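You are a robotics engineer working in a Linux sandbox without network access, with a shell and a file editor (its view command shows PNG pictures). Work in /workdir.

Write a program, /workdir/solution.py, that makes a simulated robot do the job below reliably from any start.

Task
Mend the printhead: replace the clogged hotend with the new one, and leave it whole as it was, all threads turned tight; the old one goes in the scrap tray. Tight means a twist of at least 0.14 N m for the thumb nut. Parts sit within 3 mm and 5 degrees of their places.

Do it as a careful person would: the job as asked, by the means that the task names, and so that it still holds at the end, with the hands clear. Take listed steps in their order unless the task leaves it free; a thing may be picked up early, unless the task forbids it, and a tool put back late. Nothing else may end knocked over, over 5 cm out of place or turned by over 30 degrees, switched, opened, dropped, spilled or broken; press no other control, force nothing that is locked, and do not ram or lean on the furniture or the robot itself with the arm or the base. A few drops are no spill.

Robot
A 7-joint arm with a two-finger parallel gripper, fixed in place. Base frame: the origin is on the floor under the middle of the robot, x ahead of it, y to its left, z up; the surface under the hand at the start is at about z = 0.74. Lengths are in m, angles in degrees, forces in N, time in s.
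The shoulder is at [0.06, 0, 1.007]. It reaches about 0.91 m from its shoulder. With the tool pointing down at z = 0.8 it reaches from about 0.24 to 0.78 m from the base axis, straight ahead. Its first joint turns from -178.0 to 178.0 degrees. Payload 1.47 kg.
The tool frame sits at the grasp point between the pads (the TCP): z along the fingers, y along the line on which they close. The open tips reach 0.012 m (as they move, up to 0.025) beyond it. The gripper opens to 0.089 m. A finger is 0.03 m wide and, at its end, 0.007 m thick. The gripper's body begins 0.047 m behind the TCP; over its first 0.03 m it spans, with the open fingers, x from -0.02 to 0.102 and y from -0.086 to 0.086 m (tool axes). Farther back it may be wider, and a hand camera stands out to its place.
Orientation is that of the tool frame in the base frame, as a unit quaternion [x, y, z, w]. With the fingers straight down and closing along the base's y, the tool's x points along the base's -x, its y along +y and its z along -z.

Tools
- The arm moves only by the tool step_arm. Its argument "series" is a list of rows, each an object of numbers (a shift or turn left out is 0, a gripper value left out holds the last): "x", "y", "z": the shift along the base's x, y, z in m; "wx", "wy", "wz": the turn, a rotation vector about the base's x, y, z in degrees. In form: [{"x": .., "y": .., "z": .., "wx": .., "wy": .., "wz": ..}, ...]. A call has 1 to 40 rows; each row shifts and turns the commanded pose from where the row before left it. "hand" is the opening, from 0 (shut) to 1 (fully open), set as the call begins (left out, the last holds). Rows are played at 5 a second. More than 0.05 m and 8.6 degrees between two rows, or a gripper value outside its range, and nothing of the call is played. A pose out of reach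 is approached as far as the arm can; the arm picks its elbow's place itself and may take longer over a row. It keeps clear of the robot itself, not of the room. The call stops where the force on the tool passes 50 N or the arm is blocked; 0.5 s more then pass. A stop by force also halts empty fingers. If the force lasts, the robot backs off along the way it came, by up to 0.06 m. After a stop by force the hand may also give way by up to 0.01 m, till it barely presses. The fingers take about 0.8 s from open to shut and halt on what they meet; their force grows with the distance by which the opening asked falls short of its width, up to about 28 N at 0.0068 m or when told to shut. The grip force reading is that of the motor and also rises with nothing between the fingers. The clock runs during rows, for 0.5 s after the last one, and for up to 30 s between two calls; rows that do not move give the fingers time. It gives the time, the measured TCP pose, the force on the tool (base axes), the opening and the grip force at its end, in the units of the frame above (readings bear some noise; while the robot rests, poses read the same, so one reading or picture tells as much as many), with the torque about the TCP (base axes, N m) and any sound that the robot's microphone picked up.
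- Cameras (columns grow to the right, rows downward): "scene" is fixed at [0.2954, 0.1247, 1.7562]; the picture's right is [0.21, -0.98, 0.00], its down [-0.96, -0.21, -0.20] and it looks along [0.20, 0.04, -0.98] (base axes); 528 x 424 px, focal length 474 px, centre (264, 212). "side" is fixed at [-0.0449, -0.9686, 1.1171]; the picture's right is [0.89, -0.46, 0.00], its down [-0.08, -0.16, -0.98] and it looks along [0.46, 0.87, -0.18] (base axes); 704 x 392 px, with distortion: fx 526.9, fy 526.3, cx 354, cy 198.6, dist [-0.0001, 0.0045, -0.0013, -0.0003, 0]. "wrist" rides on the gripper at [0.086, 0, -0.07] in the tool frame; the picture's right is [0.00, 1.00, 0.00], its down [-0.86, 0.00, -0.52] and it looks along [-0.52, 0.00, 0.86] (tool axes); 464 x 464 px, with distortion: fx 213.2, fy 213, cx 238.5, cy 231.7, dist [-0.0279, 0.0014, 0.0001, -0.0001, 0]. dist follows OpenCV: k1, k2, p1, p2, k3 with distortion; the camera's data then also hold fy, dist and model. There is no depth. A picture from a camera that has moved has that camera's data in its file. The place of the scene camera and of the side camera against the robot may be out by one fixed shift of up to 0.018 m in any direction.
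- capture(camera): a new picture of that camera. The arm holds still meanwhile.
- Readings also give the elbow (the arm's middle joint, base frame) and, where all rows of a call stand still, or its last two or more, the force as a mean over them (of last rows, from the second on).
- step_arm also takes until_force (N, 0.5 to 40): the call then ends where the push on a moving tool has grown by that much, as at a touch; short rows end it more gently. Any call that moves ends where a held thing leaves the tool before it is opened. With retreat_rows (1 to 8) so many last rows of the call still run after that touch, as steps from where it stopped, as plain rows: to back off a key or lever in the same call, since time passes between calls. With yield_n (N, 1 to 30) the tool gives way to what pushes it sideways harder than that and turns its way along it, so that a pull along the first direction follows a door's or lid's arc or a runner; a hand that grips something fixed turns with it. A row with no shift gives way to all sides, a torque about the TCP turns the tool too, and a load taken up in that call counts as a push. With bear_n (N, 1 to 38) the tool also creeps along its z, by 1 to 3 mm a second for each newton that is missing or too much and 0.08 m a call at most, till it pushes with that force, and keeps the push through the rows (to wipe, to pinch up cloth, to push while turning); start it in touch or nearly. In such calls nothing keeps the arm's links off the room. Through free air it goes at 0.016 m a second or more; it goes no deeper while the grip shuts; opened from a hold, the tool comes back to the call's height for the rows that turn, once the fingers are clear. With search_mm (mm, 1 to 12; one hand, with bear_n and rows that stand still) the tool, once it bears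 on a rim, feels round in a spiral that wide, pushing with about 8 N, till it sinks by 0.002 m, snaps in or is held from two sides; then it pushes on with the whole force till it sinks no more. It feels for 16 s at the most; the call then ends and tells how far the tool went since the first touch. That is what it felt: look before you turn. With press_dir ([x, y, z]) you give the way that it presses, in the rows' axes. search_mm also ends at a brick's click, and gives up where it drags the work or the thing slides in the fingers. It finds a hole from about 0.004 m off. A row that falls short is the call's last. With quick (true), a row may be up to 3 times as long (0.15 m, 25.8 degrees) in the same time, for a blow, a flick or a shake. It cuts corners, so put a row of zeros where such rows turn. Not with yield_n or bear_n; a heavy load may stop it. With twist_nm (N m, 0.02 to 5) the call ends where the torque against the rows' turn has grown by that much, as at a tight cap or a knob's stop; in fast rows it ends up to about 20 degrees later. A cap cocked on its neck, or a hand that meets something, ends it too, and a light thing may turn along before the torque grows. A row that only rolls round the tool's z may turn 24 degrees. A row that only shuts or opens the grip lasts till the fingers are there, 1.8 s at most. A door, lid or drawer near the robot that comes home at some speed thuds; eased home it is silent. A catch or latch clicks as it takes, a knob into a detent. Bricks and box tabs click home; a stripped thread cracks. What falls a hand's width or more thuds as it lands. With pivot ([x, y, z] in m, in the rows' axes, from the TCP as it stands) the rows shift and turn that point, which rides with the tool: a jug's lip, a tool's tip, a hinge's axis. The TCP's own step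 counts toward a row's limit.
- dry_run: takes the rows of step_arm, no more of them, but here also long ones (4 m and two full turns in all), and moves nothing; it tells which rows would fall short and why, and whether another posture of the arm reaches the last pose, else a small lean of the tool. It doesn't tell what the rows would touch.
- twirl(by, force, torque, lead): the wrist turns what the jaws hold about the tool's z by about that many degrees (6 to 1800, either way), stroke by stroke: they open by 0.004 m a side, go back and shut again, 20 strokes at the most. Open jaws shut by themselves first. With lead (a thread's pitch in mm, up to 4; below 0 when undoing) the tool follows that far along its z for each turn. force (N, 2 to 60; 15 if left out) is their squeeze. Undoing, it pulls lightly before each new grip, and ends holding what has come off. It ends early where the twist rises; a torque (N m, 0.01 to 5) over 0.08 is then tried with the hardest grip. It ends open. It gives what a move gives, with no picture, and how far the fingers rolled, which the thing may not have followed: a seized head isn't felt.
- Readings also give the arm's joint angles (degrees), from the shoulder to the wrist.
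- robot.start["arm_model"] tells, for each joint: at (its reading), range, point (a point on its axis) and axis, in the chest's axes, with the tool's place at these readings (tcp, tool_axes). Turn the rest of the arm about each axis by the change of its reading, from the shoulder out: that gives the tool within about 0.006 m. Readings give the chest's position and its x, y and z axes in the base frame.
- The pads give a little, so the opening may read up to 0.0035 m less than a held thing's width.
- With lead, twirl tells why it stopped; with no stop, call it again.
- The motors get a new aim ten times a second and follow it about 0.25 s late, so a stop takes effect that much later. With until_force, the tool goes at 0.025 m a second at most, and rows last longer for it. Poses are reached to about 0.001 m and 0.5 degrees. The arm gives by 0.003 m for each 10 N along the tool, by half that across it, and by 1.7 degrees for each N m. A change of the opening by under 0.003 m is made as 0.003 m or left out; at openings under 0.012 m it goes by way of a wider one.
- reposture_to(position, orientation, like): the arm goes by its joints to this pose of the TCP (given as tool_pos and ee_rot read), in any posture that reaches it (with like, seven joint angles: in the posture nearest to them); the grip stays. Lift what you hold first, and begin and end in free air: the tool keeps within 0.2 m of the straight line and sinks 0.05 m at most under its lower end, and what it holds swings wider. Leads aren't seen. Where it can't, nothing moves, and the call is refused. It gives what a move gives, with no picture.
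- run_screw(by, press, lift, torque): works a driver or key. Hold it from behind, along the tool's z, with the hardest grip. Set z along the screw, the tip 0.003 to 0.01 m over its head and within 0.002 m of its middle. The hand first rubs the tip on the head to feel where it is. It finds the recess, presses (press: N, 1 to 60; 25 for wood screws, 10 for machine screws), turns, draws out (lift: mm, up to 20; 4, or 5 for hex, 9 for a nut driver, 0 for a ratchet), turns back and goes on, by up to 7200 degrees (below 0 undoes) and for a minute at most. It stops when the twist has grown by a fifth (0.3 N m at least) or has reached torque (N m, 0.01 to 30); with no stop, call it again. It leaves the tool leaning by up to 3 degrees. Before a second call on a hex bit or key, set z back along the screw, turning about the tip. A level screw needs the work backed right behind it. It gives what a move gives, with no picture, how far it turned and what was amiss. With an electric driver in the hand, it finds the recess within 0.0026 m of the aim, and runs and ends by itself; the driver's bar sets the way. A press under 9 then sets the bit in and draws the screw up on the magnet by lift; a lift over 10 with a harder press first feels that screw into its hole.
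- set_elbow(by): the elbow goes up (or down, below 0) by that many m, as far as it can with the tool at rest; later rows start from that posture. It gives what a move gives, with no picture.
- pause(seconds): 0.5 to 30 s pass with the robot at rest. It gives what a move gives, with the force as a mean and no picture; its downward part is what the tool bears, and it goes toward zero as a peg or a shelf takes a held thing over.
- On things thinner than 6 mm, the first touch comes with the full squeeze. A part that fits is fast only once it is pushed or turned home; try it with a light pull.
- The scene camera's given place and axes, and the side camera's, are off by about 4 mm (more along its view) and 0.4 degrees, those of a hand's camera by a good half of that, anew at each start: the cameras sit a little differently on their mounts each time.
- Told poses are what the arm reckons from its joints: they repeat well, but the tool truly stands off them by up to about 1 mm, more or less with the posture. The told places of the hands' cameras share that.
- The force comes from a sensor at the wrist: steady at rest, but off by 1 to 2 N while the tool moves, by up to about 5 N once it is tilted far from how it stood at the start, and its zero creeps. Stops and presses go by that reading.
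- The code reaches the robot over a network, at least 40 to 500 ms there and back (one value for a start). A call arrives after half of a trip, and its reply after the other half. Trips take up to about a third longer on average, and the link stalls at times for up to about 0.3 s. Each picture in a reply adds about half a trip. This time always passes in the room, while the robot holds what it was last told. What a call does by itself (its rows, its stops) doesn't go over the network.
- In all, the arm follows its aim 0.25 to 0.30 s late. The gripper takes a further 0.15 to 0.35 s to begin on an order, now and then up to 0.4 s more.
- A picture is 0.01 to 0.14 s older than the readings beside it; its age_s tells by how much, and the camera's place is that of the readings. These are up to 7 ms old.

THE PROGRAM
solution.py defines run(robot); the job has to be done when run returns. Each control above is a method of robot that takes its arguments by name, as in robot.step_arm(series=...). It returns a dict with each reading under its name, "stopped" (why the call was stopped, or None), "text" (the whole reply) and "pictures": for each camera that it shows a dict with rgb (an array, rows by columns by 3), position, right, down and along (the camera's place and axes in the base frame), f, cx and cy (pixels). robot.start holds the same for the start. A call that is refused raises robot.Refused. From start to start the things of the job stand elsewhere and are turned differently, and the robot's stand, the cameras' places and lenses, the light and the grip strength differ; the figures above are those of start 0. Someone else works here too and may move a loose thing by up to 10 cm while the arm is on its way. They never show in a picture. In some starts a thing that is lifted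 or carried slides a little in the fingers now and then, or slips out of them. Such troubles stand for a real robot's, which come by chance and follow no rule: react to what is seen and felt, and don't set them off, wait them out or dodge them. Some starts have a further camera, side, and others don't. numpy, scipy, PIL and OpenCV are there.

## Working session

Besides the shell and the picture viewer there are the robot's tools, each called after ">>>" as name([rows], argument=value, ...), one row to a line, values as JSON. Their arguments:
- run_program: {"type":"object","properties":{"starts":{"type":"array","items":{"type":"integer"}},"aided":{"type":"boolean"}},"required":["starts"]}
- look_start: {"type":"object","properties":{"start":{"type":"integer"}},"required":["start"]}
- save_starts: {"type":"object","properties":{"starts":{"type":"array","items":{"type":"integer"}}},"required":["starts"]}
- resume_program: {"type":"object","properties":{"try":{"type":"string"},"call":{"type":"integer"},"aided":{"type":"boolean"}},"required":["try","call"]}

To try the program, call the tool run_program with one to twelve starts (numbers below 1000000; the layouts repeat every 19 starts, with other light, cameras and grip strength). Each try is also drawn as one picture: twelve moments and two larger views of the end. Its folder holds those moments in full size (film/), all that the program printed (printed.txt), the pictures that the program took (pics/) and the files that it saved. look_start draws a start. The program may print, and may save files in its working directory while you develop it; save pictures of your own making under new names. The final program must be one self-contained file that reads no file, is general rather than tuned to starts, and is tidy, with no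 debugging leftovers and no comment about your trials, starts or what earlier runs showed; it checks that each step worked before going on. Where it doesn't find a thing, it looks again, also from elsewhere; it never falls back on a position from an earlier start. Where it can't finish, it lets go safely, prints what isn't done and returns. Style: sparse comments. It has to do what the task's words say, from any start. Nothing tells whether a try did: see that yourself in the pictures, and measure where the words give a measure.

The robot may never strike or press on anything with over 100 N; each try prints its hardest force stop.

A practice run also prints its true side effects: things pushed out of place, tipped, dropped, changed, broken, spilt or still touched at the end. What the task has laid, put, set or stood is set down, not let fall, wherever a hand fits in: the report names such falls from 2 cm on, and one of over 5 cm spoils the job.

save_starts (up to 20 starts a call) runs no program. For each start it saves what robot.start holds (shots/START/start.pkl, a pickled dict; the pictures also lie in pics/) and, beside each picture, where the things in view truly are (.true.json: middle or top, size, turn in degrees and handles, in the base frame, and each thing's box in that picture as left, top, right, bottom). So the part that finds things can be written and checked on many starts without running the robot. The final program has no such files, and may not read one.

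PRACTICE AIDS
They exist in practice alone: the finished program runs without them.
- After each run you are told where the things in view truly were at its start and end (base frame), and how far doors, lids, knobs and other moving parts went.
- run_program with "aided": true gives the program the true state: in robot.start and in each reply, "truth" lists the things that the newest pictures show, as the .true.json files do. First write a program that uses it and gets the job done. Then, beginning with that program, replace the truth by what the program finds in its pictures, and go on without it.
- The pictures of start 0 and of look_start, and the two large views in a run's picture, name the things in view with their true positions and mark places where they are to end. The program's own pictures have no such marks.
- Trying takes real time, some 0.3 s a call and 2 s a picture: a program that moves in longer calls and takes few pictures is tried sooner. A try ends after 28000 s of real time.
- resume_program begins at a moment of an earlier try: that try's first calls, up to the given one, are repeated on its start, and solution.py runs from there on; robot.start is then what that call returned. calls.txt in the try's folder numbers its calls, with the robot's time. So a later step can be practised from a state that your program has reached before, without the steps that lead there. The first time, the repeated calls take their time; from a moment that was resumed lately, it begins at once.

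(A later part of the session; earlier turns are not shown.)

```bash
cd /workdir/dev; ls -la; wc -l p1_vision.py p2_arm.py p3_job.py shim.py inject.py; cat build.py; cat lq.sh; cat lg.sh
```

```text
total 332
drwxr-xr-x 4 agent agent  4096 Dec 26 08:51 .
drwxr-xr-x 7 agent agent  4096 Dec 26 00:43 ..
drwxr-xr-x 2 agent agent  4096 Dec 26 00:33 __pycache__
-rw-r--r-- 1 agent agent   425 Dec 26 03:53 build.py
-rw-r--r-- 1 agent agent  8210 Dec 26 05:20 e1.py
-rw-r--r-- 1 agent agent  8765 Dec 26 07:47 e2.py
-rw-r--r-- 1 agent agent  1635 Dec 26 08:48 e3.py
-rw-r--r-- 1 agent agent  2054 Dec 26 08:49 e4.py
-rw-r--r-- 1 agent agent  1447 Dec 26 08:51 e5.py
-rw-r--r-- 1 agent agent   203 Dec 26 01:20 ed.py
-rw-r--r-- 1 agent agent   909 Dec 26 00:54 geo1.py
-rw-r--r-- 1 agent agent  4023 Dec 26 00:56 geo2.py
-rw-r--r-- 1 agent agent  2381 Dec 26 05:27 inject.py
-rw-r--r-- 1 agent agent  2467 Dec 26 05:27 inject_old.py
-rwxr-xr-x 1 agent agent   568 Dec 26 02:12 lg.sh
-rw-r--r-- 1 agent agent  2492 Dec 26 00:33 lib.py
-rw-r--r-- 1 agent agent   894 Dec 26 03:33 lm.py
-rwxr-xr-x 1 agent agent   278 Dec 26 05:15 lq.sh
-rw-r--r-- 1 agent agent  2482 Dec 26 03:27 mc.out
-rw-r--r-- 1 agent agent  1470 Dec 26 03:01 mc.py
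-rw-r--r-- 1 agent agent   986 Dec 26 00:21 mont.py
-rw-r--r-- 1 agent agent   817 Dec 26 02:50 off.py
drwxr-xr-x 2 agent agent  4096 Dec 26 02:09 old
-rw-r--r-- 1 agent agent 26659 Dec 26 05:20 p1_v25.bak
-rw-r--r-- 1 agent agent 27468 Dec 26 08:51 p1_vision.py
-rw-r--r-- 1 agent agent  6013 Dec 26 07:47 p2_arm.py
-rw-r--r-- 1 agent agent  5700 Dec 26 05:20 p2_v25.bak
-rw-r--r-- 1 agent agent 42250 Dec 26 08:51 p3_job.py
-rw-r--r-- 1 agent agent 39038 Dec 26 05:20 p3_v25.bak
-rw-r--r-- 1 agent agent   284 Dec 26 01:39 see.py
-rw-r--r-- 1 agent agent  2114 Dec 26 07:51 shim.py
-rw-r--r-- 1 agent agent   810 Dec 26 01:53 slides.py
-rw-r--r-- 1 agent agent   752 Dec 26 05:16 t.py
-rw-r--r-- 1 agent agent   629 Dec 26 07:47 t4.py
-rw-r--r-- 1 agent agent   493 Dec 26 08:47 t5.py
-rw-r--r-- 1 agent agent   782 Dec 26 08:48 t6.py
-rw-r--r-- 1 agent agent   970 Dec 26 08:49 t7.py
-rw-r--r-- 1 agent agent   794 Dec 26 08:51 t8.py
-rw-r--r-- 1 agent agent   629 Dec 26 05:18 t_nut.py
-rw-r--r-- 1 agent agent   678 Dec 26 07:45 t_nut2.py
-rw-r--r-- 1 agent agent   722 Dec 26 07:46 t_nut3.py
-rw-r--r-- 1 agent agent   740 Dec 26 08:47 t_nut4.py
-rw-r--r-- 1 agent agent   930 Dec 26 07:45 t_sl.py
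-rw-r--r-- 1 agent agent  4539 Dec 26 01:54 tools.py
-rw-r--r-- 1 agent agent  1146 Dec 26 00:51 vis0.py
  606 p1_vision.py
  126 p2_arm.py
  835 p3_job.py
   39 shim.py
   50 inject.py
 1656 total
import sys,re
src=''.join(open(f'/workdir/dev/{n}.py').read() for n in ('p1_vision','p2_arm','p3_job'))
if len(sys.argv)>1 and sys.argv[1]=='final':
    src=''.join(l for l in src.splitlines(True) if '#DBG' not in l)
else:
    src+=open('/workdir/dev/shim.py').read()
    if len(sys.argv)>1: src+='\n'+sys.argv[1]+'\n'+open('/workdir/dev/inject.py').read()
open('/workdir/solution.py','w').write(src)
compile(src,'s','exec')
#!/bin/bash
# lq.sh RUN FROM_REGEX N
./lg.sh $1 | awk -v r="$2" '$0~r{f=1} f' | grep -vE "^(@[a-z0-9]*)? (way|seen|head|hold|locate)|TRUE hold" | sed -E 's/ yaw [-0-9.]* lean ([0-9.]*) F \[[^]]*\]/ lean \1/; s/ j \[[^]]*\]//; s/\(\(//; s/\)\)/)/' | cut -c1-150 | head -${3:-50}
#!/bin/bash
# lg.sh RUN [all]
d=$(ls -d /workdir/runs/$1 /workdir/runs/$1_* /workdir/runs/*_start$1 2>/dev/null | tail -1); f=$d/log.txt; [ -f $f ] || f=$d/printed.txt
if [ "$2" = all ]; then cat $f; else grep -v "^    play" $f | grep -v "^       .* j \[[-0-9, ]*\]  $"; fi | sed 's/np.float[0-9]*(\([-0-9.e]*\))/\1/g; s/array//g; s/  */ /g; s/\(\.[0-9][0-9][0-9]\)[0-9]*/\1/g; s/\.0,/,/g; s/: the force on the tool changed by as much.*/ TOUCH/; s/; the commanded pose.*//' | cut -c1-220 | awk '/^ picture/{p=$2 $3; next}{ if(p!=""){print "@" p $0; p=""} else print}'
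```

```bash
cd /workdir/dev; cat p1_vision.py
```

```text
"""Mend the printhead: take off cover, nut and bar, swap the hotend, and put it all back."""
import contextlib
import itertools

import cv2
import numpy as np
from scipy.ndimage import maximum_filter
from scipy.spatial.transform import Rotation

MM = 0.001
X, Y, Z = np.eye(3)
CHANCE = np.random.default_rng(0)


class Trouble(Exception):
    """The job cannot go on."""


class Mishap(Trouble):
    """A step failed in a way that a fresh look and another try may mend."""


class Cramp(Mishap):
    """The arm fell short of a pose."""


# ---------------------------------------------------------------- geometry

def first(entry):
    return entry[0]


def unit(vector):
    return vector / np.linalg.norm(vector)


def spin(axis, degrees):
    T = np.eye(4)
    T[:3, :3] = cv2.Rodrigues(np.radians(degrees) * np.asarray(axis, float))[0]
    return T


def pose(p=(0, 0, 0), yaw=0.0):
    T = spin(Z, yaw)
    T[:3, 3] = p
    return T


DOWN = spin(Y, 180)
FACES = [pose(), DOWN, spin(X, 90), spin(X, -90), spin(Y, 90), spin(Y, -90)]
QUARTER_TURNS = np.array([pose(yaw=yaw) @ face for face in FACES for yaw in (0, 90, 180, 270)])


def raised(T, by):
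    return pose((0, 0, by)) @ T


def nudged(T, step):
    """T shifted by step[:3] and turned about its own origin by step[3:] (radians), in outer axes."""
    N = T.copy()
    N[:3, :3] = cv2.Rodrigues(np.asarray(step[3:6], float))[0] @ T[:3, :3]
    N[:3, 3] += step[:3]
    return N


def inverse(T):
    return np.linalg.inv(T)


def carry(T, points):
    return np.asarray(points, float) @ T[:3, :3].T + T[:3, 3]


def yaw_of(T):
    return np.degrees(np.arctan2(T[1, 0], T[0, 0]))


def tilt_of(T):
    return np.degrees(np.arccos(np.clip(T[2, 2], -1, 1)))


def wrap(degrees):
    return (degrees + 180) % 360 - 180


def turn_between(A, B):
    return np.degrees(Rotation.from_matrix(B[:3, :3] @ A[:3, :3].T).as_rotvec())


def angle(A, B):
    return np.linalg.norm(turn_between(A, B))


def gap(A, B):
    return np.linalg.norm(A[:3, 3] - B[:3, 3])


def across(a, b):
    """The distance between two points as seen from above."""
    return np.hypot(*(a - b)[:2])


def rectangle(x0, x1, y0, y1):
    return np.array([[x0, y0], [x1, y0], [x1, y1], [x0, y1]], float)


def circle(x, y, r, n=16):
    a = np.arange(n) * 2 * np.pi / n
    return np.stack([x + r * np.cos(a), y + r * np.sin(a)], 1)


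def grid(xs, ys, zs):
    return np.stack(np.meshgrid(xs, ys, zs, indexing='ij'), -1).astype(float)


def hidden(eye, points, things, grow):
    """Which points lie behind a box of the things, the boxes grown by that much."""
    hit = np.zeros(len(points), bool)
    for model, T in things:
        back = inverse(T)
        start = carry(back, points).T[:, None].astype(np.float32)
        ray = carry(back, eye)[:, None, None].astype(np.float32) - start
        ray[np.abs(ray) < 1e-9] = 1e-9
        low, high = (model.boxes + [[-grow], [grow]]).transpose(1, 2, 0)[..., None].astype(np.float32)
        a, b = (low - start) / ray, (high - start) / ray
        near, far = np.minimum(a, b).max(0), np.maximum(a, b).min(0)
        hit |= ((near < far) & (far > 0) & (near < 1)).any(0)
    return hit


def clearance(moving, fixed):
    """A lower bound of the distance between two lists of (model, pose), by separating axes."""
    def solids(things):
        return (np.concatenate([carry(T, m.boxes.mean(1)) for m, T in things]),
                np.concatenate([np.tile(T[:3, :3].T, (len(m.boxes), 1, 1)) for m, T in things]),
                np.concatenate([m.boxes[:, 1] - m.boxes[:, 0] for m, _ in things]) / 2)

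    a, b = solids(moving), solids(fixed)
    i, j = np.indices((len(a[0]), len(b[0]))).reshape(2, -1)
    crossed = np.cross(a[1][i][:, :, None], b[1][j][:, None]).reshape(-1, 9, 3)
    axes = np.concatenate([a[1][i], b[1][j], crossed], 1)
    size = np.linalg.norm(axes, axis=2)
    apart = np.abs(axes @ (a[0][i] - b[0][j])[:, :, None])
    for (_, frames, halves), k in ((a, i), (b, j)):
        apart -= np.abs(axes @ frames[k].transpose(0, 2, 1)) @ halves[k][:, :, None]
    return np.where(size > 0.01, apart[..., 0] / np.maximum(size, 0.01), -1).max(1).min()


# ---------------------------------------------------------------- models (mm)

class Model:
    """Boxes that a thing fills, and points on its edges with the tone seen inside each.

    `blob` is what a search looks for first: a tone, the place of a patch of it and the patch's size."""

    def __init__(self, *boxes, blob=None):
        self.boxes = MM * np.array(boxes, float).reshape(-1, 3, 2).transpose(0, 2, 1)
        self.blob = blob
        self.point, self.along, self.out, self.face_a, self.face_b = (np.zeros((0, 3)) for _ in range(5))
        self.tone = np.zeros(0, 'U6')
        self.crease, self.fine = np.zeros(0, bool), np.zeros(0, bool)

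    def edge(self, a, b, out, face_a, face_b, tone, crease=False, fine=False, inset=1.0, step=2.0):
        a, b = np.asarray(a, float), np.asarray(b, float)
        length = np.linalg.norm(b - a)
        along = (b - a) / length
        n = max(1, int(round((length - 2 * inset) / step)))
        s = inset + (np.arange(n) + 0.5) * (length - 2 * inset) / n
        self.point = np.concatenate([self.point, MM * (a + s[:, None] * along)])
        each = dict(along=along, out=out, face_a=face_a, face_b=face_b, tone=tone, crease=crease, fine=fine)
        for name, value in each.items():
            setattr(self, name, np.concatenate([getattr(self, name), [value] * n]))

    @staticmethod
    def sides(outline):
        for a, b in zip(outline, np.roll(outline, -1, 0)):
            yield a, b, np.array([b[1] - a[1], a[0] - b[0], 0]) / np.linalg.norm(b - a)

    def mark(self, outline, z, tone, face=np.eye(4), **options):
        for a, b, out in self.sides(outline):
            self.edge(*carry(face, [[*a, z], [*b, z], out, Z, Z]), tone, **options)

    def prism(self, outline, z0, z1, tone, **options):
        sides = list(self.sides(outline))
        for (a, b, out), (_, _, following) in zip(sides, sides[1:] + sides[:1]):
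            self.edge([*a, z1], [*b, z1], out + Z, out, Z, tone, **options)
            self.edge([*a, z0], [*b, z0], out - Z, out, -Z, tone, **options)
            if z1 - z0 > 2 * options.get('inset', 1) + 3:
                self.edge([*b, z0], [*b, z1], out + following, out, following, tone, **options)

    def corners(self):
        pick = np.array(list(itertools.product((0, 1), repeat=3)))
        return self.boxes[:, pick, [0, 1, 2]].reshape(-1, 3)

    def interior(self):
        """Points just inside the main outline."""
        return (self.point - 2 * MM * self.out)[(self.tone == self.tone[0]) & ~self.fine]

    def kinds(self):
        """A number for each of the quarter turns, the same for those in which the thing looks alike."""
        turned = self.point @ QUARTER_TURNS[:, :3, :3].transpose(0, 2, 1) / MM
        looks = np.hstack([turned.mean(1), turned.std(1)]).round().astype(int)
        return np.unique(looks, axis=0, return_inverse=True)[1].ravel()

    def lowest(self, T):
        return carry(T, self.corners())[:, 2].min()


def head_model():
    """Origin on the table under the hotend's seat; x to the nozzle, y to the threaded stud."""
    lugs = [(*sorted((i * x0, i * x1)), *sorted((j * y0, j * y1)), 30, 36)
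            for x0, x1, y0, y1 in ((13.5, 16.2, 5.6, 10.4), (7.6, 13.3, 11.5, 15.3), (14.3, 20.1, 33.1, 37.1))
            for i in (-1, 1) for j in (-1, 1)]
    m = Model((-124, 76, -62.5, 62.5, 0, 4), (-84, 36, -42, 42, 4, 30), (-96, 48, -30, 30, 4, 30),
              (-90, 42, -36, 36, 4, 30), (-101, -74, -47, 47, 4, 12), (26, 53, -47, 47, 4, 12),
              (-120, -96, -7, 7, 8, 23), (-91, -49, -13, 29, 30, 40),
              (-4.5, 4.5, 21.5, 30.5, 30, 46), (-3, 3, 23, 29, 46, 62),
              (-4.5, 4.5, -30.5, -21.5, 30, 46), (-3, 3, -29, -23, 46, 58), *lugs,
              blob=('dark', (-70, 8, 40), 10))
    m.prism(rectangle(-124, 76, -62.5, 62.5), 0.8, 4, 'dark', inset=9, step=5)
    body = np.array([[-84, -42], [36, -42], [48, -30], [48, 30], [36, 42], [-84, 42], [-96, 30], [-96, -30]], float)
    for a, b, out in m.sides(body):
        m.edge([*a, 30], [*b, 30], out + Z, out, Z, 'light', inset=2, step=3)
    for x, out in ((-39.8, -X), (-34, X)):
        m.edge([x, -39, 30.8], [x, 39, 30.8], out, Z, Z, 'teal')
    m.mark(circle(-69.9, 8, 17.3, 32), 40, 'dark', inset=0, step=4)
    m.mark(circle(-69.9, 8, 5.2, 12), 41.6, 'light', inset=0, step=4)
    return m


def cover_model():
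    m = Model((-23, 23, -40, 40, -21.7, 21.7), blob=('grey', (0, 0, 0), 22))
    m.prism(rectangle(-22.8, 22.8, -39.8, 39.8), -21.7, 21.6, 'any', step=3)
    for s in (-1, 1):
        m.edge([15.8 * s, -20, 22.4], [15.8 * s, 20, 22.4], s * X, Z, Z, 'dark', step=1.5)
        for x in 6.65 * np.arange(-1.5, 2) + 1.3 * s:
            for z, cap in ((23.2, Z), (22.4, -Z)):
                m.edge([x, -20, z], [x, 20, z], s * X + cap, s * X, cap, 'light', fine=True, step=4)
        for x in 6.65 * np.arange(-2, 3):
            m.edge([x - 1, 21.8 * s, 22.4], [x + 1, 21.8 * s, 22.4], s * Y, Z, Z, 'dark', inset=0, step=0.5)
    for a, b, out in m.sides(rectangle(-23.1, 23.1, -40.1, 40.1)):
        for z, way in ((13.2, -Z), (17.1, Z)):
            m.edge([*a, z], [*b, z], way, out, out, 'teal', fine=True, inset=3, step=5)
    return m


def notch_model():
    """The gap for the nozzle in the cover's +x side."""
    m = Model((-23, 23, -40, 40, -21.7, 21.7))
    m.edge([23, -11.5, -0.5], [23, 11.5, -0.5], Z, X, X, 'any', step=1)
    for s in (-1, 1):
        m.edge([23, 11.5 * s, -0.5], [23, 11.5 * s, -18], s * Y, X, X, 'any', step=1)
    return m


def nut_model():
    m = Model((-10, 10, -4, 4, -3, 7), (-4, 4, -10, 10, -3, 7), (-7.2, 7.2, -7.2, 7.2, -3, 7), (-5.5, 5.5, -5.5, 5.5, -7, -3),
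              blob=('dark', (0, 0, 2), 7))
    m.prism(circle(0, 0, 10, 24), -3, 7, 'dark', inset=0, step=1.5)
    m.mark(circle(0, 0, 3, 12), 7, 'dark', fine=True, inset=0)
    m.mark(circle(0, 0, 6.6, 36), 7, 'brass', DOWN, inset=0)
    m.mark(circle(0, 0, 3.3, 12), 7, 'dark', DOWN, fine=True, inset=0)
    return m


def bore_model():
    m = Model((-3, 3, -3, 3, -7, 7), blob=('dark', (0, 0, 7), 2.5))
    m.mark(circle(0, 0, 3, 24), 7, 'dark', inset=0)
    return m


def collar_model():
    m = Model((-3, 3, -3, 3, -7, 7), blob=('brass', (0, 0, -7), 5))
    m.mark(circle(0, 0, 6.6, 36), 7, 'brass', DOWN, inset=0)
    m.mark(circle(0, 0, 3.3, 18), 7, 'dark', DOWN, inset=0)
    return m


def bar_model():
    m = Model((-7, 7, -34, 34, -4, 4), blob=('red', (0, 0, 2), 15))
    m.prism(rectangle(-7, 7, -34, 34), -4, 4, 'red', crease=True, inset=3, step=1.5)
    for y, face in itertools.product((-26, 26), FACES[:2]):
        m.mark(circle(0, y, 3.4, 12), 4, 'dark', face, fine=True, inset=0)
    return m


def hotend_model():
    """Origin in the middle of the heatsink; x to the nozzle."""
    m = Model((-13, 13, -11, 11, -8, 8), (17, 29, -9, 9, -6, 6), (29, 35.4, -3, 3, -3, 3),
              blob=('blue', (0, 0, 0), 9))
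    m.prism(rectangle(-12.9, 12.9, -10.8, 10.8), -7.9, 7.9, 'blue', step=1.5)
    m.prism(rectangle(17.1, 28.8, -8.8, 8.8), -6, 6, 'any', crease=True, step=1.2)
    return m


def tray_model():
    m = Model((-65, 65, -50, 50, 0, 4), (-65, -59, -50, 50, 4, 22), (59, 65, -50, 50, 4, 22),
              (-65, 65, -50, -44, 4, 22), (-65, 65, 44, 50, 4, 22), blob=('red', (0, 0, 12), 35))
    m.prism(rectangle(-65, 65, -50, 50), 1, 22, 'red', inset=10, step=4)
    return m


def leaflet_model():
    """Origin in the middle of the lower edge; y up the sheet, z out of its face."""
    m = Model((-214, 214, -3, 325, -120, 1))
    for side in (-X, X):
        m.edge(210 * side, 210 * side + 320 * Y, side, Z, Z, 'light', step=5)
    m.edge(-210 * X, 210 * X, -Y, Z, Z, 'light', step=5)
    return m


def tip_reach(width):
    """How far the fingertips stand beyond the TCP at this opening."""
    return MM * np.interp(width / MM, [0, 20, 30, 46, 60, 70, 89], [24.5, 25.3, 25, 23.5, 21, 18.8, 12.3])


def hand_model(width, whole=True):
    """The hand in the tool frame; if not whole, only what its own camera sees of it."""
    half, tip = width / 2 / MM, tip_reach(width) / MM
    links = ((15, 0, 7, 53, 0), (11, 0, 13, 45, 11), (19, 0, 17, 55, 40), (19, 0, 31, 70, 48), (14, 0, 46, 80, 59))
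    fingers = [(-x, x, *sorted((s * (half + y0), s * (half + y1))), tip - back, tip - front)
               for x, y0, y1, back, front in links for s in (-1, 1)]
    body = [(-25, 102, -86, 86, -77, -47), (-50, 112, -90, 90, -260, -77)] if whole else [(-40, 34, -70, 70, -200, -47)]
    return Model(*fingers, *body)


HEAD, COVER, NOTCH = head_model(), cover_model(), notch_model()
NUT, BORE, COLLAR = nut_model(), bore_model(), collar_model()
BAR, HOTEND, TRAY, LEAFLET = bar_model(), hotend_model(), tray_model(), leaflet_model()
TABLE = Model((-2000, 2000, -2000, 2000, -100, 0))


# ---------------------------------------------------------------- pictures

def tones(rgb):
    r, g, b = np.moveaxis(np.log(rgb), -1, 0)
    light = np.log(rgb.mean(-1))
    return dict(light=light, dark=-light, grey=-np.abs(r - b), red=r - g, blue=1.6 * (b - g), teal=g - r, brass=r - b)


class Picture:
    """A camera picture; `hand` lists the (model, pose) of the fingers that hide part of it."""

    def __init__(self, data, hand=(), mount=np.eye(4)):
        self.rgb = cv2.GaussianBlur(data['rgb'].astype(np.float32), (0, 0), 0.6)
        self.told = np.eye(4)
        self.told[:3] = np.column_stack([data['right'], data['down'], data['along'], data['position']])
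        self.camera = self.told @ mount
        self.lens = np.array([[data['f'], 0, data['cx'] - 0.5], [0, data.get('fy', data['f']), data['cy'] - 0.5], [0, 0, 1]])
        self.dist = np.array(data.get('dist', np.zeros(5)), float)
        self.hand = hand
        self.tones = tones(self.rgb + 12)
        h, w = self.rgb.shape[:2]
        coarse = np.stack(np.meshgrid(np.arange(2, w, 4), np.arange(2, h, 4)), -1)
        free = ~hidden(self.eye, self.eye + self.rays(coarse), hand, 2 * MM)
        self.free = cv2.resize(free.reshape(coarse.shape[:2]).astype(np.float32), (w, h))

    @property
    def eye(self):
        return self.camera[:3, 3]

    def project(self, points, camera=None):
        p = carry(inverse(self.camera if camera is None else camera), points)
        depth = np.maximum(p[..., 2], 1e-3)
        x, y = p[..., 0] / depth, p[..., 1] / depth
        r2 = np.minimum(x * x + y * y, 4)
        k1, k2, p1, p2, k3 = self.dist
        radial = 1 + r2 * (k1 + r2 * (k2 + r2 * k3))
        u = x * radial + 2 * p1 * x * y + p2 * (r2 + 2 * x * x)
        v = y * radial + p1 * (r2 + 2 * y * y) + 2 * p2 * x * y
        return np.clip(np.stack([u, v], -1) * self.lens.diagonal()[:2] + self.lens[:2, 2], -5000, 5000)

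    def rays(self, pixels):
        flat = cv2.undistortPoints(np.asarray(pixels, float).reshape(-1, 1, 2), self.lens, self.dist).reshape(-1, 2)
        return np.column_stack([flat, np.ones(len(flat))]) @ self.camera[:3, :3].T

    def inside(self, pixels, margin=0):
        h, w = self.free.shape
        return np.all((pixels >= margin) & (pixels <= np.array([w, h]) - 1 - margin), -1)

    def shows(self, pixels):
        return self.inside(pixels, 1) & (sample(self.free, pixels) > 0.9)

    def in_sight(self, points, others=()):
        """The pixels of the points, and which of them nothing known hides."""
        pixels = self.project(points)
        seen = self.shows(pixels)
        seen[seen] = ~hidden(self.eye, points[seen], others, 2 * MM)
        return pixels, seen

    def colour(self, points):
        return np.median(sample(self.rgb, self.project(points)).reshape(-1, 3), 0) + 12


def sample(image, pixels):
    flat = pixels.astype(np.float32).reshape(len(pixels), -1, 2)
    values = cv2.remap(image, flat, None, cv2.INTER_LINEAR, borderMode=cv2.BORDER_REPLICATE)
    return values.reshape(pixels.shape[:-1] + image.shape[2:])


# ---------------------------------------------------------------- fitting models to edges

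def find_edges(picture, model, T, reach, others=()):
    """For each visible edge point of the model at T: where the picture shows that edge, within reach pixels."""
    points = carry(T, model.point)
    eye = carry(inverse(T), picture.eye) - model.point
    eye /= np.linalg.norm(eye, axis=1, keepdims=True)
    a, b = (eye * model.face_a).sum(1), (eye * model.face_b).sum(1)
    flat = (model.face_a == model.face_b).all(1)
    outline = (a > 0) != (b > 0)
    crease = (np.minimum(a, b) > 0.25) & model.crease
    use = np.flatnonzero((outline | crease | (flat & (a > 0.25))) & picture.inside(picture.project(points), 4))
    lifted = points[use] + 1.5 * MM * eye[use] @ T[:3, :3].T
    use = use[~(hidden(picture.eye, lifted, [(model, T)], -0.3 * MM)
                | hidden(picture.eye, points[use], picture.hand, 0.8 * MM)
                | hidden(picture.eye, lifted, others, 0.3 * MM))]
    if len(use) == 0:
        return use, np.zeros((0, 2)), np.zeros((0, 2)), np.zeros(0), np.zeros(0)
    at = picture.project(points[use])
    along = picture.project(carry(T, model.point[use] + MM * model.along[use])) - at
    along /= np.linalg.norm(along, axis=1, keepdims=True) + 1e-9
    normal = along[:, ::-1] * [1, -1]
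    out = picture.project(carry(T, model.point[use] + MM * model.out[use])) - at
    normal *= np.sign((normal * out).sum(1))[:, None]

    s = np.arange(-reach - 2, reach + 2.01, 0.5)
    line = at[:, None] + s[None, :, None] * normal[:, None]
    lines = [line + k * along[:, None] for k in (-1.3, 0, 1.3)]
    colour = sum(sample(picture.rgb, q) for q in lines) / 3
    slope = np.linalg.norm(colour[:, 5:-3] - colour[:, 3:-5], axis=2)
    logs = np.log(colour + 12)
    contrast = np.abs(logs[:, 1:-7] - logs[:, 7:-1]).max(2)
    tone = np.where(crease[use], 'any', model.tone[use])
    for name in set(tone) - {'any'}:
        rows = tone == name
        profile = sum(sample(picture.tones[name], q[rows]) for q in lines) / 3
        contrast[rows] = profile[:, 1:-7] - profile[:, 7:-1]
    gate = np.clip((contrast - 0.03) / 0.15, 0, 1)
    s = s[4:-4]
    best = np.argmax(np.sqrt(slope) * gate * np.exp(-0.5 * (s / reach) ** 2), 1)
    rows = np.arange(len(use))
    for _ in range(3):
        best = np.clip(best, 1, len(s) - 2)
        best += np.argmax(slope[rows[:, None], best[:, None] + [-1, 0, 1]], 1) - 1
    peaked = (best > 0) & (best < len(s) - 1)
    best = np.clip(best, 1, len(s) - 2)
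    left, mid, right = (slope[rows, best + k] for k in (-1, 0, 1))
    offset = s[best] + 0.5 * np.clip(0.5 * (right - left) / np.maximum(2 * mid - left - right, 1e-6), -0.5, 0.5)
    return use, at + offset[:, None] * normal, normal, offset, gate[rows, best] * peaked


def bearing(pictures, model, T, others=()):
    """For each visible edge point of the model at T: how well the pictures bear it out, from 0 to 1."""
    found = [find_edges(picture, model, T, 2, others) for picture in pictures]
    return np.concatenate([trust * np.exp(-0.5 * (offset / 0.8) ** 2) for *_, offset, trust in found])


def support(pictures, model, T, others=()):
    borne = bearing(pictures, model, T, others)
    return borne.sum() / max(len(borne), 20)


def fit(pictures, model, state, spread, others=(), reaches=(6, 4, 3, 2, 2)):
    """Edge fit over a vector of unknowns q with the prior widths `spread`; gives state(q).

    state(q) is the model's pose and the camera's mount (None: as it is).
    One more unknown takes up how far blur swells or shrinks the outline."""
    spread = np.append(np.maximum(spread, 1e-6), 0.3)
    q = np.zeros(len(spread))

    def errors(values, found):
        T, mount = state(values)
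        return np.concatenate([
            ((p.project(carry(T, model.point[use]), None if mount is None else p.told @ mount) - at) * normal).sum(1)
            + values[-1] * (model.tone[use] == model.tone[0])
            for p, (use, at, normal, _, _) in zip(pictures, found)])

    for reach in reaches:
        T, mount = state(q)
        for picture in pictures if mount is not None else ():
            picture.camera = picture.told @ mount
        found = [find_edges(picture, model, T, reach, others) for picture in pictures]
        trust = np.concatenate([f[4] for f in found])
        if trust.sum() < 8:
            break
        error = errors(q, found)
        slopes = np.stack([errors(q + 1e-5 * d, found) - error for d in np.eye(len(q))], 1) / 1e-5
        step = np.zeros(len(q))
        for scale in (reach / 2, reach / 3, reach / 4, reach / 4):
            weighted = slopes.T * trust / (1 + ((error + slopes @ step) / scale) ** 2)
            step = -np.linalg.solve(weighted @ slopes + np.diag(spread ** -2), weighted @ error + q / spread ** 2)
        q = q + step
    return state(q)


def fit_pose(pictures, model, T, shift, turn, others=(), axes=np.eye(3), **options):
    """The model's pose near T, and its support; shift (mm) and turn (degrees) are the prior widths along the axes."""
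    def state(q):
        return nudged(T, np.concatenate([axes @ q[:3], axes @ q[3:6]])), None

    fitted, _ = fit(pictures, model, state, [*MM * np.array(shift), *np.radians(turn)], others, **options)
    return fitted, support(pictures, model, fitted, others)


# ---------------------------------------------------------------- searching pictures

def glance(picture, model, poses, depth):
    """How well the tones just inside and outside the model's bold edges suit each of the poses."""
    pick = np.flatnonzero(~model.fine)
    pick = pick[::max(1, len(pick) // 150)]
    point, out, tone = model.point[pick], model.out[pick], model.tone[pick]
    R, t = poses[:, :3, :3], poses[:, None, :3, 3]
    eye = (picture.eye - t) @ R - point
    a, b = ((eye * face[pick]).sum(2) > 0 for face in (model.face_a, model.face_b))
    facing = (a != b) | (a & (model.face_a == model.face_b).all(1)[pick])
    inner, outer = (picture.project((point + s * depth * out) @ R.transpose(0, 2, 1) + t) for s in (-1, 1))
    contrast = np.abs(np.log(sample(picture.rgb, inner) + 12) - np.log(sample(picture.rgb, outer) + 12)).max(2) - 0.1
    for name in set(tone) - {'any'}:
        own = tone == name
        contrast[:, own] = sample(picture.tones[name], inner[:, own]) - sample(picture.tones[name], outer[:, own])
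    seen = facing & picture.shows(inner) & picture.shows(outer)
    return (np.clip(contrast / 0.35, -1, 1) * seen).sum(1) / (0.7 * seen.sum(1) + 0.3 * facing.sum(1) + 1)


def blobs(pictures, model, middle, radius, levels, others, count):
    """The places round the middle, at these levels, where the pictures best show the model's patch of tone."""
    tone, _, size = model.blob
    step = float(np.clip(size / 3, 3, 8))
    span = np.arange(-radius, radius, step * MM)
    points = grid(middle[0] + span, middle[1] + span, levels)
    total = 0
    for picture in pictures:
        pixels, seen = picture.in_sight(points, others)
        weight = seen.astype(np.float32)
        image = sample(picture.tones[tone], pixels) * weight
        centre, around = (cv2.GaussianBlur(image, (0, 0), s) / (cv2.GaussianBlur(weight, (0, 0), s) + 1e-4)
                          for s in (size / step, 2 * size / step))
        total += (centre - around).reshape(weight.shape) * weight / len(pictures)
    peaks = (total == maximum_filter(total, (5, 5, 9))) & (total > 0.03)
    return points[peaks][np.argsort(-total[peaks])[:count]]


def scattered(poses, pivot, spread):
    """The poses shifted and turned about the pivot at random; spread gives the six widths."""
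    steps = CHANCE.normal(size=(len(poses), 6)) * spread
    moved = poses.copy()
    moved[:, :3, :3] = Rotation.from_rotvec(steps[:, 3:]).as_matrix() @ poses[:, :3, :3]
    moved[:, :3, 3] += steps[:, :3] + (poses - moved)[:, :3, :3] @ pivot
    return moved


def find(pictures, model, centre, faces, level=None, others=(), doubt=None):
    """Poses of the model with its patch of tone near the centre, as (evidence, merit, pose), best first.

    It lies on one of the faces, on a surface at the level if that is given; with no faces it may lean any way."""
    _, anchor, size = model.blob
    anchor = MM * np.array(anchor)
    radius = np.linalg.norm(model.point - anchor, axis=1).max()
    depth = max(2.5 * MM, radius / 35, size * MM / 6)
    free = np.array([1, 1, level is None, not faces, not faces, 1], float)
    spread = free * np.repeat([depth, 1.5 * depth / radius], 3)

    starts = [pose(centre - carry(face, anchor)) @ face for face in faces or QUARTER_TURNS]
    if level is not None:
        starts = [raised(T, level - model.lowest(T)) for T in starts]
    astray = spread[:3] if level is None else free[:3] * max(depth, size * MM / 2.5)
    poses = scattered(np.repeat(starts, 4000 // len(starts), 0), anchor, np.append(astray, 9 * free[3:]))
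    for keep, width in ((12, 1), (8, 0.7), (6, 0.4), (4, 0)):
        scores = sum(glance(picture, model, poses, depth) for picture in pictures) / len(pictures)
        order = np.argsort(-scores)
        kinds = model.kinds()[np.einsum('nij,kij->nk', poses[order], QUARTER_TURNS).argmax(1)]
        best = order[np.sort(np.unique(kinds, return_index=True)[1])[:keep]]
        best = best[scores[best] > max(0.2, scores.max() - 0.22 - 0.13 * width)]
        if len(best) == 0:
            return []
        poses = np.concatenate([poses[best], scattered(np.repeat(poses[best], 100, 0), anchor, width * spread)])
    found = []
    for T in poses[:len(best)]:
        T, _ = fit_pose(pictures, model, T, 5 * free[:3] + (0, 0, 0.5), 8 * free[3:], others)
        borne = bearing(pictures, model, T, others)
        suited = np.mean([glance(picture, model, T[None], depth) for picture in pictures])
        merit = (borne.sum() / max(len(borne), 20) + suited) / 2 - (doubt(T) if doubt else 0)
        found.append(((merit - 0.3) * len(borne), merit, T))
    return sorted(found, key=first, reverse=True)


def find_leaflet(pictures, head, white):
    """The pose of the leaning sheet behind the printhead, from the line on which it stands; or None."""
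    step = 4 * MM
    points = carry(head, grid(np.arange(-0.6, 0.6, step), np.arange(0.06, 0.6, step), 0)[:, :, 0])
    paper, known = np.zeros(points.shape[:2], bool), [(HEAD, head), (COVER, head @ pose((0, 0, 0.054)))]
    for picture in pictures:
        pixels, seen = picture.in_sight(points, known)
        logs = np.log((sample(picture.rgb, pixels) + 12) / white)
        paper |= seen & (np.ptp(logs, axis=2) < 0.2) & (logs.mean(2) > -0.35)
    _, labels, stats, _ = cv2.connectedComponentsWithStats(paper.astype(np.uint8))
    areas = stats[1:, cv2.CC_STAT_AREA] * step ** 2
    if len(areas) == 0 or areas.max() < 0.01:
        return None
    local = carry(inverse(head), points[labels == 1 + areas.argmax()])[:, :2].astype(np.float32)
    hull = cv2.approxPolyDP(cv2.convexHull(local), 1.5 * step, True)[:, 0].astype(float)
    a, b, _ = max(Model.sides(hull), key=lambda s: np.linalg.norm(s[1] - s[0]) * max(0, -s[2][1]) ** 4)
    foot = head @ pose((*(a + b) / 2, 0), np.degrees(np.arctan2(*(b - a)[::-1])))
    poses = np.array([foot @ pose((x, -0.004, 0.005)) @ spin(X, 60) for x in np.arange(-0.15, 0.15, 0.003)])
    T = poses[sum(glance(picture, LEAFLET, poses, 0.006) for picture in pictures).argmax()]
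    return fit_pose(pictures, LEAFLET, T, (4, 4, 0), (0, 0, 1), known, reaches=(8, 6, 4, 3, 2))[0]
```

```bash
cd /workdir/dev; cat p2_arm.py
```

```text
# ---------------------------------------------------------------- the arm

FULL_OPENING = 0.089
STILL = [{'x': 0.0}]


class Arm:
    def __init__(self, robot):
        self.robot = robot
        self.read(robot.start)
        self.mount = np.eye(4)
        self.opening = FULL_OPENING
        self.eye = carry(inverse(self.tool), robot.start['pictures']['wrist']['position'])
        model = robot.start['arm_model']
        joints, axis = np.array(model['point']), np.array(model['axis'][6])
        self.shoulder = joints[1] + robot.start['chest position']
        self.span = np.linalg.norm(joints[3] - joints[1]) + np.linalg.norm(joints[5] - joints[3])
        hand = model['tcp'] - joints[5]
        self.hand_length, self.wrist_offset = abs(hand @ axis), np.linalg.norm(np.cross(hand, axis))

    def read(self, reply):
        self.tool = pose(reply['tool_pos'])
        self.tool[:3, :3] = Rotation.from_quat(reply['ee_rot']).as_matrix()
        self.width = reply['grip_width']
        self.roll = reply['joint angles'][6]
        self.text = reply['text']
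        log('      ', reply['t'], np.round(self.tool[:3, 3] * 1e3, 1), f'yaw {yaw_of(self.tool @ DOWN):.1f} lean {tilt_of(self.tool @ DOWN):.1f}', 'F', reply.get('mean force', reply['force']), 'w', self.width, 'j', [round(j) for j in reply['joint angles']], reply['stopped'] or '', [l for l in self.text.split('\n') if l.startswith('heard')] or '') #DBG
        remember(self, reply) #DBG
        return reply['stopped']

    def heading(self, point):
        return np.degrees(np.arctan2(*(point[:2] - self.shoulder[:2])[::-1]))

    def twist(self, T):
        """About the angle of the last joint at this tool pose."""
        return wrap(self.heading(T[:3, 3]) - yaw_of(T @ DOWN) + 180)

    def slack(self, T):
        """How far this tool pose lies within the arm's reach."""
        d = T[:3, 3] - self.hand_length * T[:3, 2] - self.shoulder
        along = d @ T[:3, 2]
        return self.span - np.hypot(np.sqrt(d @ d - along ** 2) - self.wrist_offset, along)

    def reaches(self, T):
        return self.slack(T) > 0.008 and abs(self.twist(T)) < 160 and np.hypot(*T[:2, 3]) > 0.26

    def upright(self, point, twist=0.0):
        return pose(point, self.heading(point) + 180 - twist) @ DOWN

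    def line(self, A, B, step, degrees=7.5):
        """Poses from A to B, turning the way round that the last joint allows."""
        start = self.twist(A)
        if abs(start) > 120 and angle(A, self.tool) < 30:
            start = self.roll + wrap(start - self.roll)
        yaw = wrap(self.heading(B[:3, 3]) - self.heading(A[:3, 3])) + start - self.twist(B)
        if angle(A, B) < 10:
            yaw = 0.0
        rest = turn_between(A, spin(Z, -yaw) @ B)
        n = int(np.ceil(max(gap(A, B) / step, (abs(yaw) + np.linalg.norm(rest)) / degrees) - 1e-6))
        poses = [spin(Z, s * yaw) @ spin(rest, s) @ A for s in np.linspace(0, 1, n + 1)[1:]]
        for k, T in enumerate(poses, 1):
            T[:3, 3] = A[:3, 3] + (B - A)[:3, 3] * k / n
        return poses

    def play(self, rows, **options):
        log('    play', len(rows), options) #DBG
        for first in range(0, len(rows), 40):
            stopped = self.read(self.robot.step_arm(series=rows[first:first + 40], **options))
            if stopped:
                return stopped

    def move(self, *targets, step=0.04, turn=True, rest=0, **options):
        """Along straight lines through the targets; gives the reason if it was stopped."""
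        poses = [self.tool]
        for target in targets:
            poses += self.line(poses[-1], target, step)
        rows = [dict(zip(('x', 'y', 'z', 'wx', 'wy', 'wz'), map(float, [*(B - A)[:3, 3], *(turn_between(A, B) * turn)])))
                for A, B in zip(poses, poses[1:])]
        stopped = self.play(rows + STILL * rest, **options)
        log('    miss', stopped is not None, round(gap(self.tool, poses[-1]) * 1e3, 1), round(angle(self.tool, poses[-1]), 1)) #DBG
        if not stopped and (gap(self.tool, poses[-1]) > 0.014 or angle(self.tool, poses[-1]) > 8):
            raise Cramp('the arm fell short of a pose')
        return stopped

    def settle(self, target):
        """Work off what a move left of its error."""
        for _ in range(4):
            turn = angle(self.tool, target) > 0.4
            if gap(self.tool, target) < 0.3 * MM and not turn:
                break
            if self.move(target, step=0.005, turn=turn):
                raise Mishap('the hand met something')

    def feel(self, depth, force, step=0.002):
        """Straight down till a touch; tells whether it was stopped."""
        return bool(self.move(raised(self.tool, -depth), step=step, turn=False, until_force=force))

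    def twirl(self, **options):
        return self.read(self.robot.twirl(**options)) or ''

    def set_opening(self, width):
        self.opening = float(np.clip(width, 0, FULL_OPENING))
        if abs(self.opening - self.width) > MM:
            self.play(STILL * 3, hand=self.opening / FULL_OPENING)

    def unfold(self):
        """Into a posture with the elbow up and the last joint in the middle of its range."""
        heading = float(np.clip(self.heading(self.tool[:3, 3]), -40, 40))
        point = carry(pose(self.shoulder, heading), (0.33, 0, 0))
        point[2] = self.tool[2, 3]
        home = Rotation.from_matrix(self.upright(point)[:3, :3]).as_quat()
        try:
            self.read(self.robot.reposture_to(position=point.tolist(), orientation=home.tolist(),
                                              like=[heading, -10, 0, 120, 0, 70, 0]))
        except self.robot.Refused:
            self.move(self.upright(point))

    def picture(self, camera='wrist'):
        reply = self.robot.capture(camera=camera)
        data = reply['pictures'][camera]
        remember(self, reply, camera) #DBG
        if camera != 'wrist':
            return Picture(data)
        return Picture(data, [(hand_model(self.width, whole=False), self.tool)], self.mount)
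```

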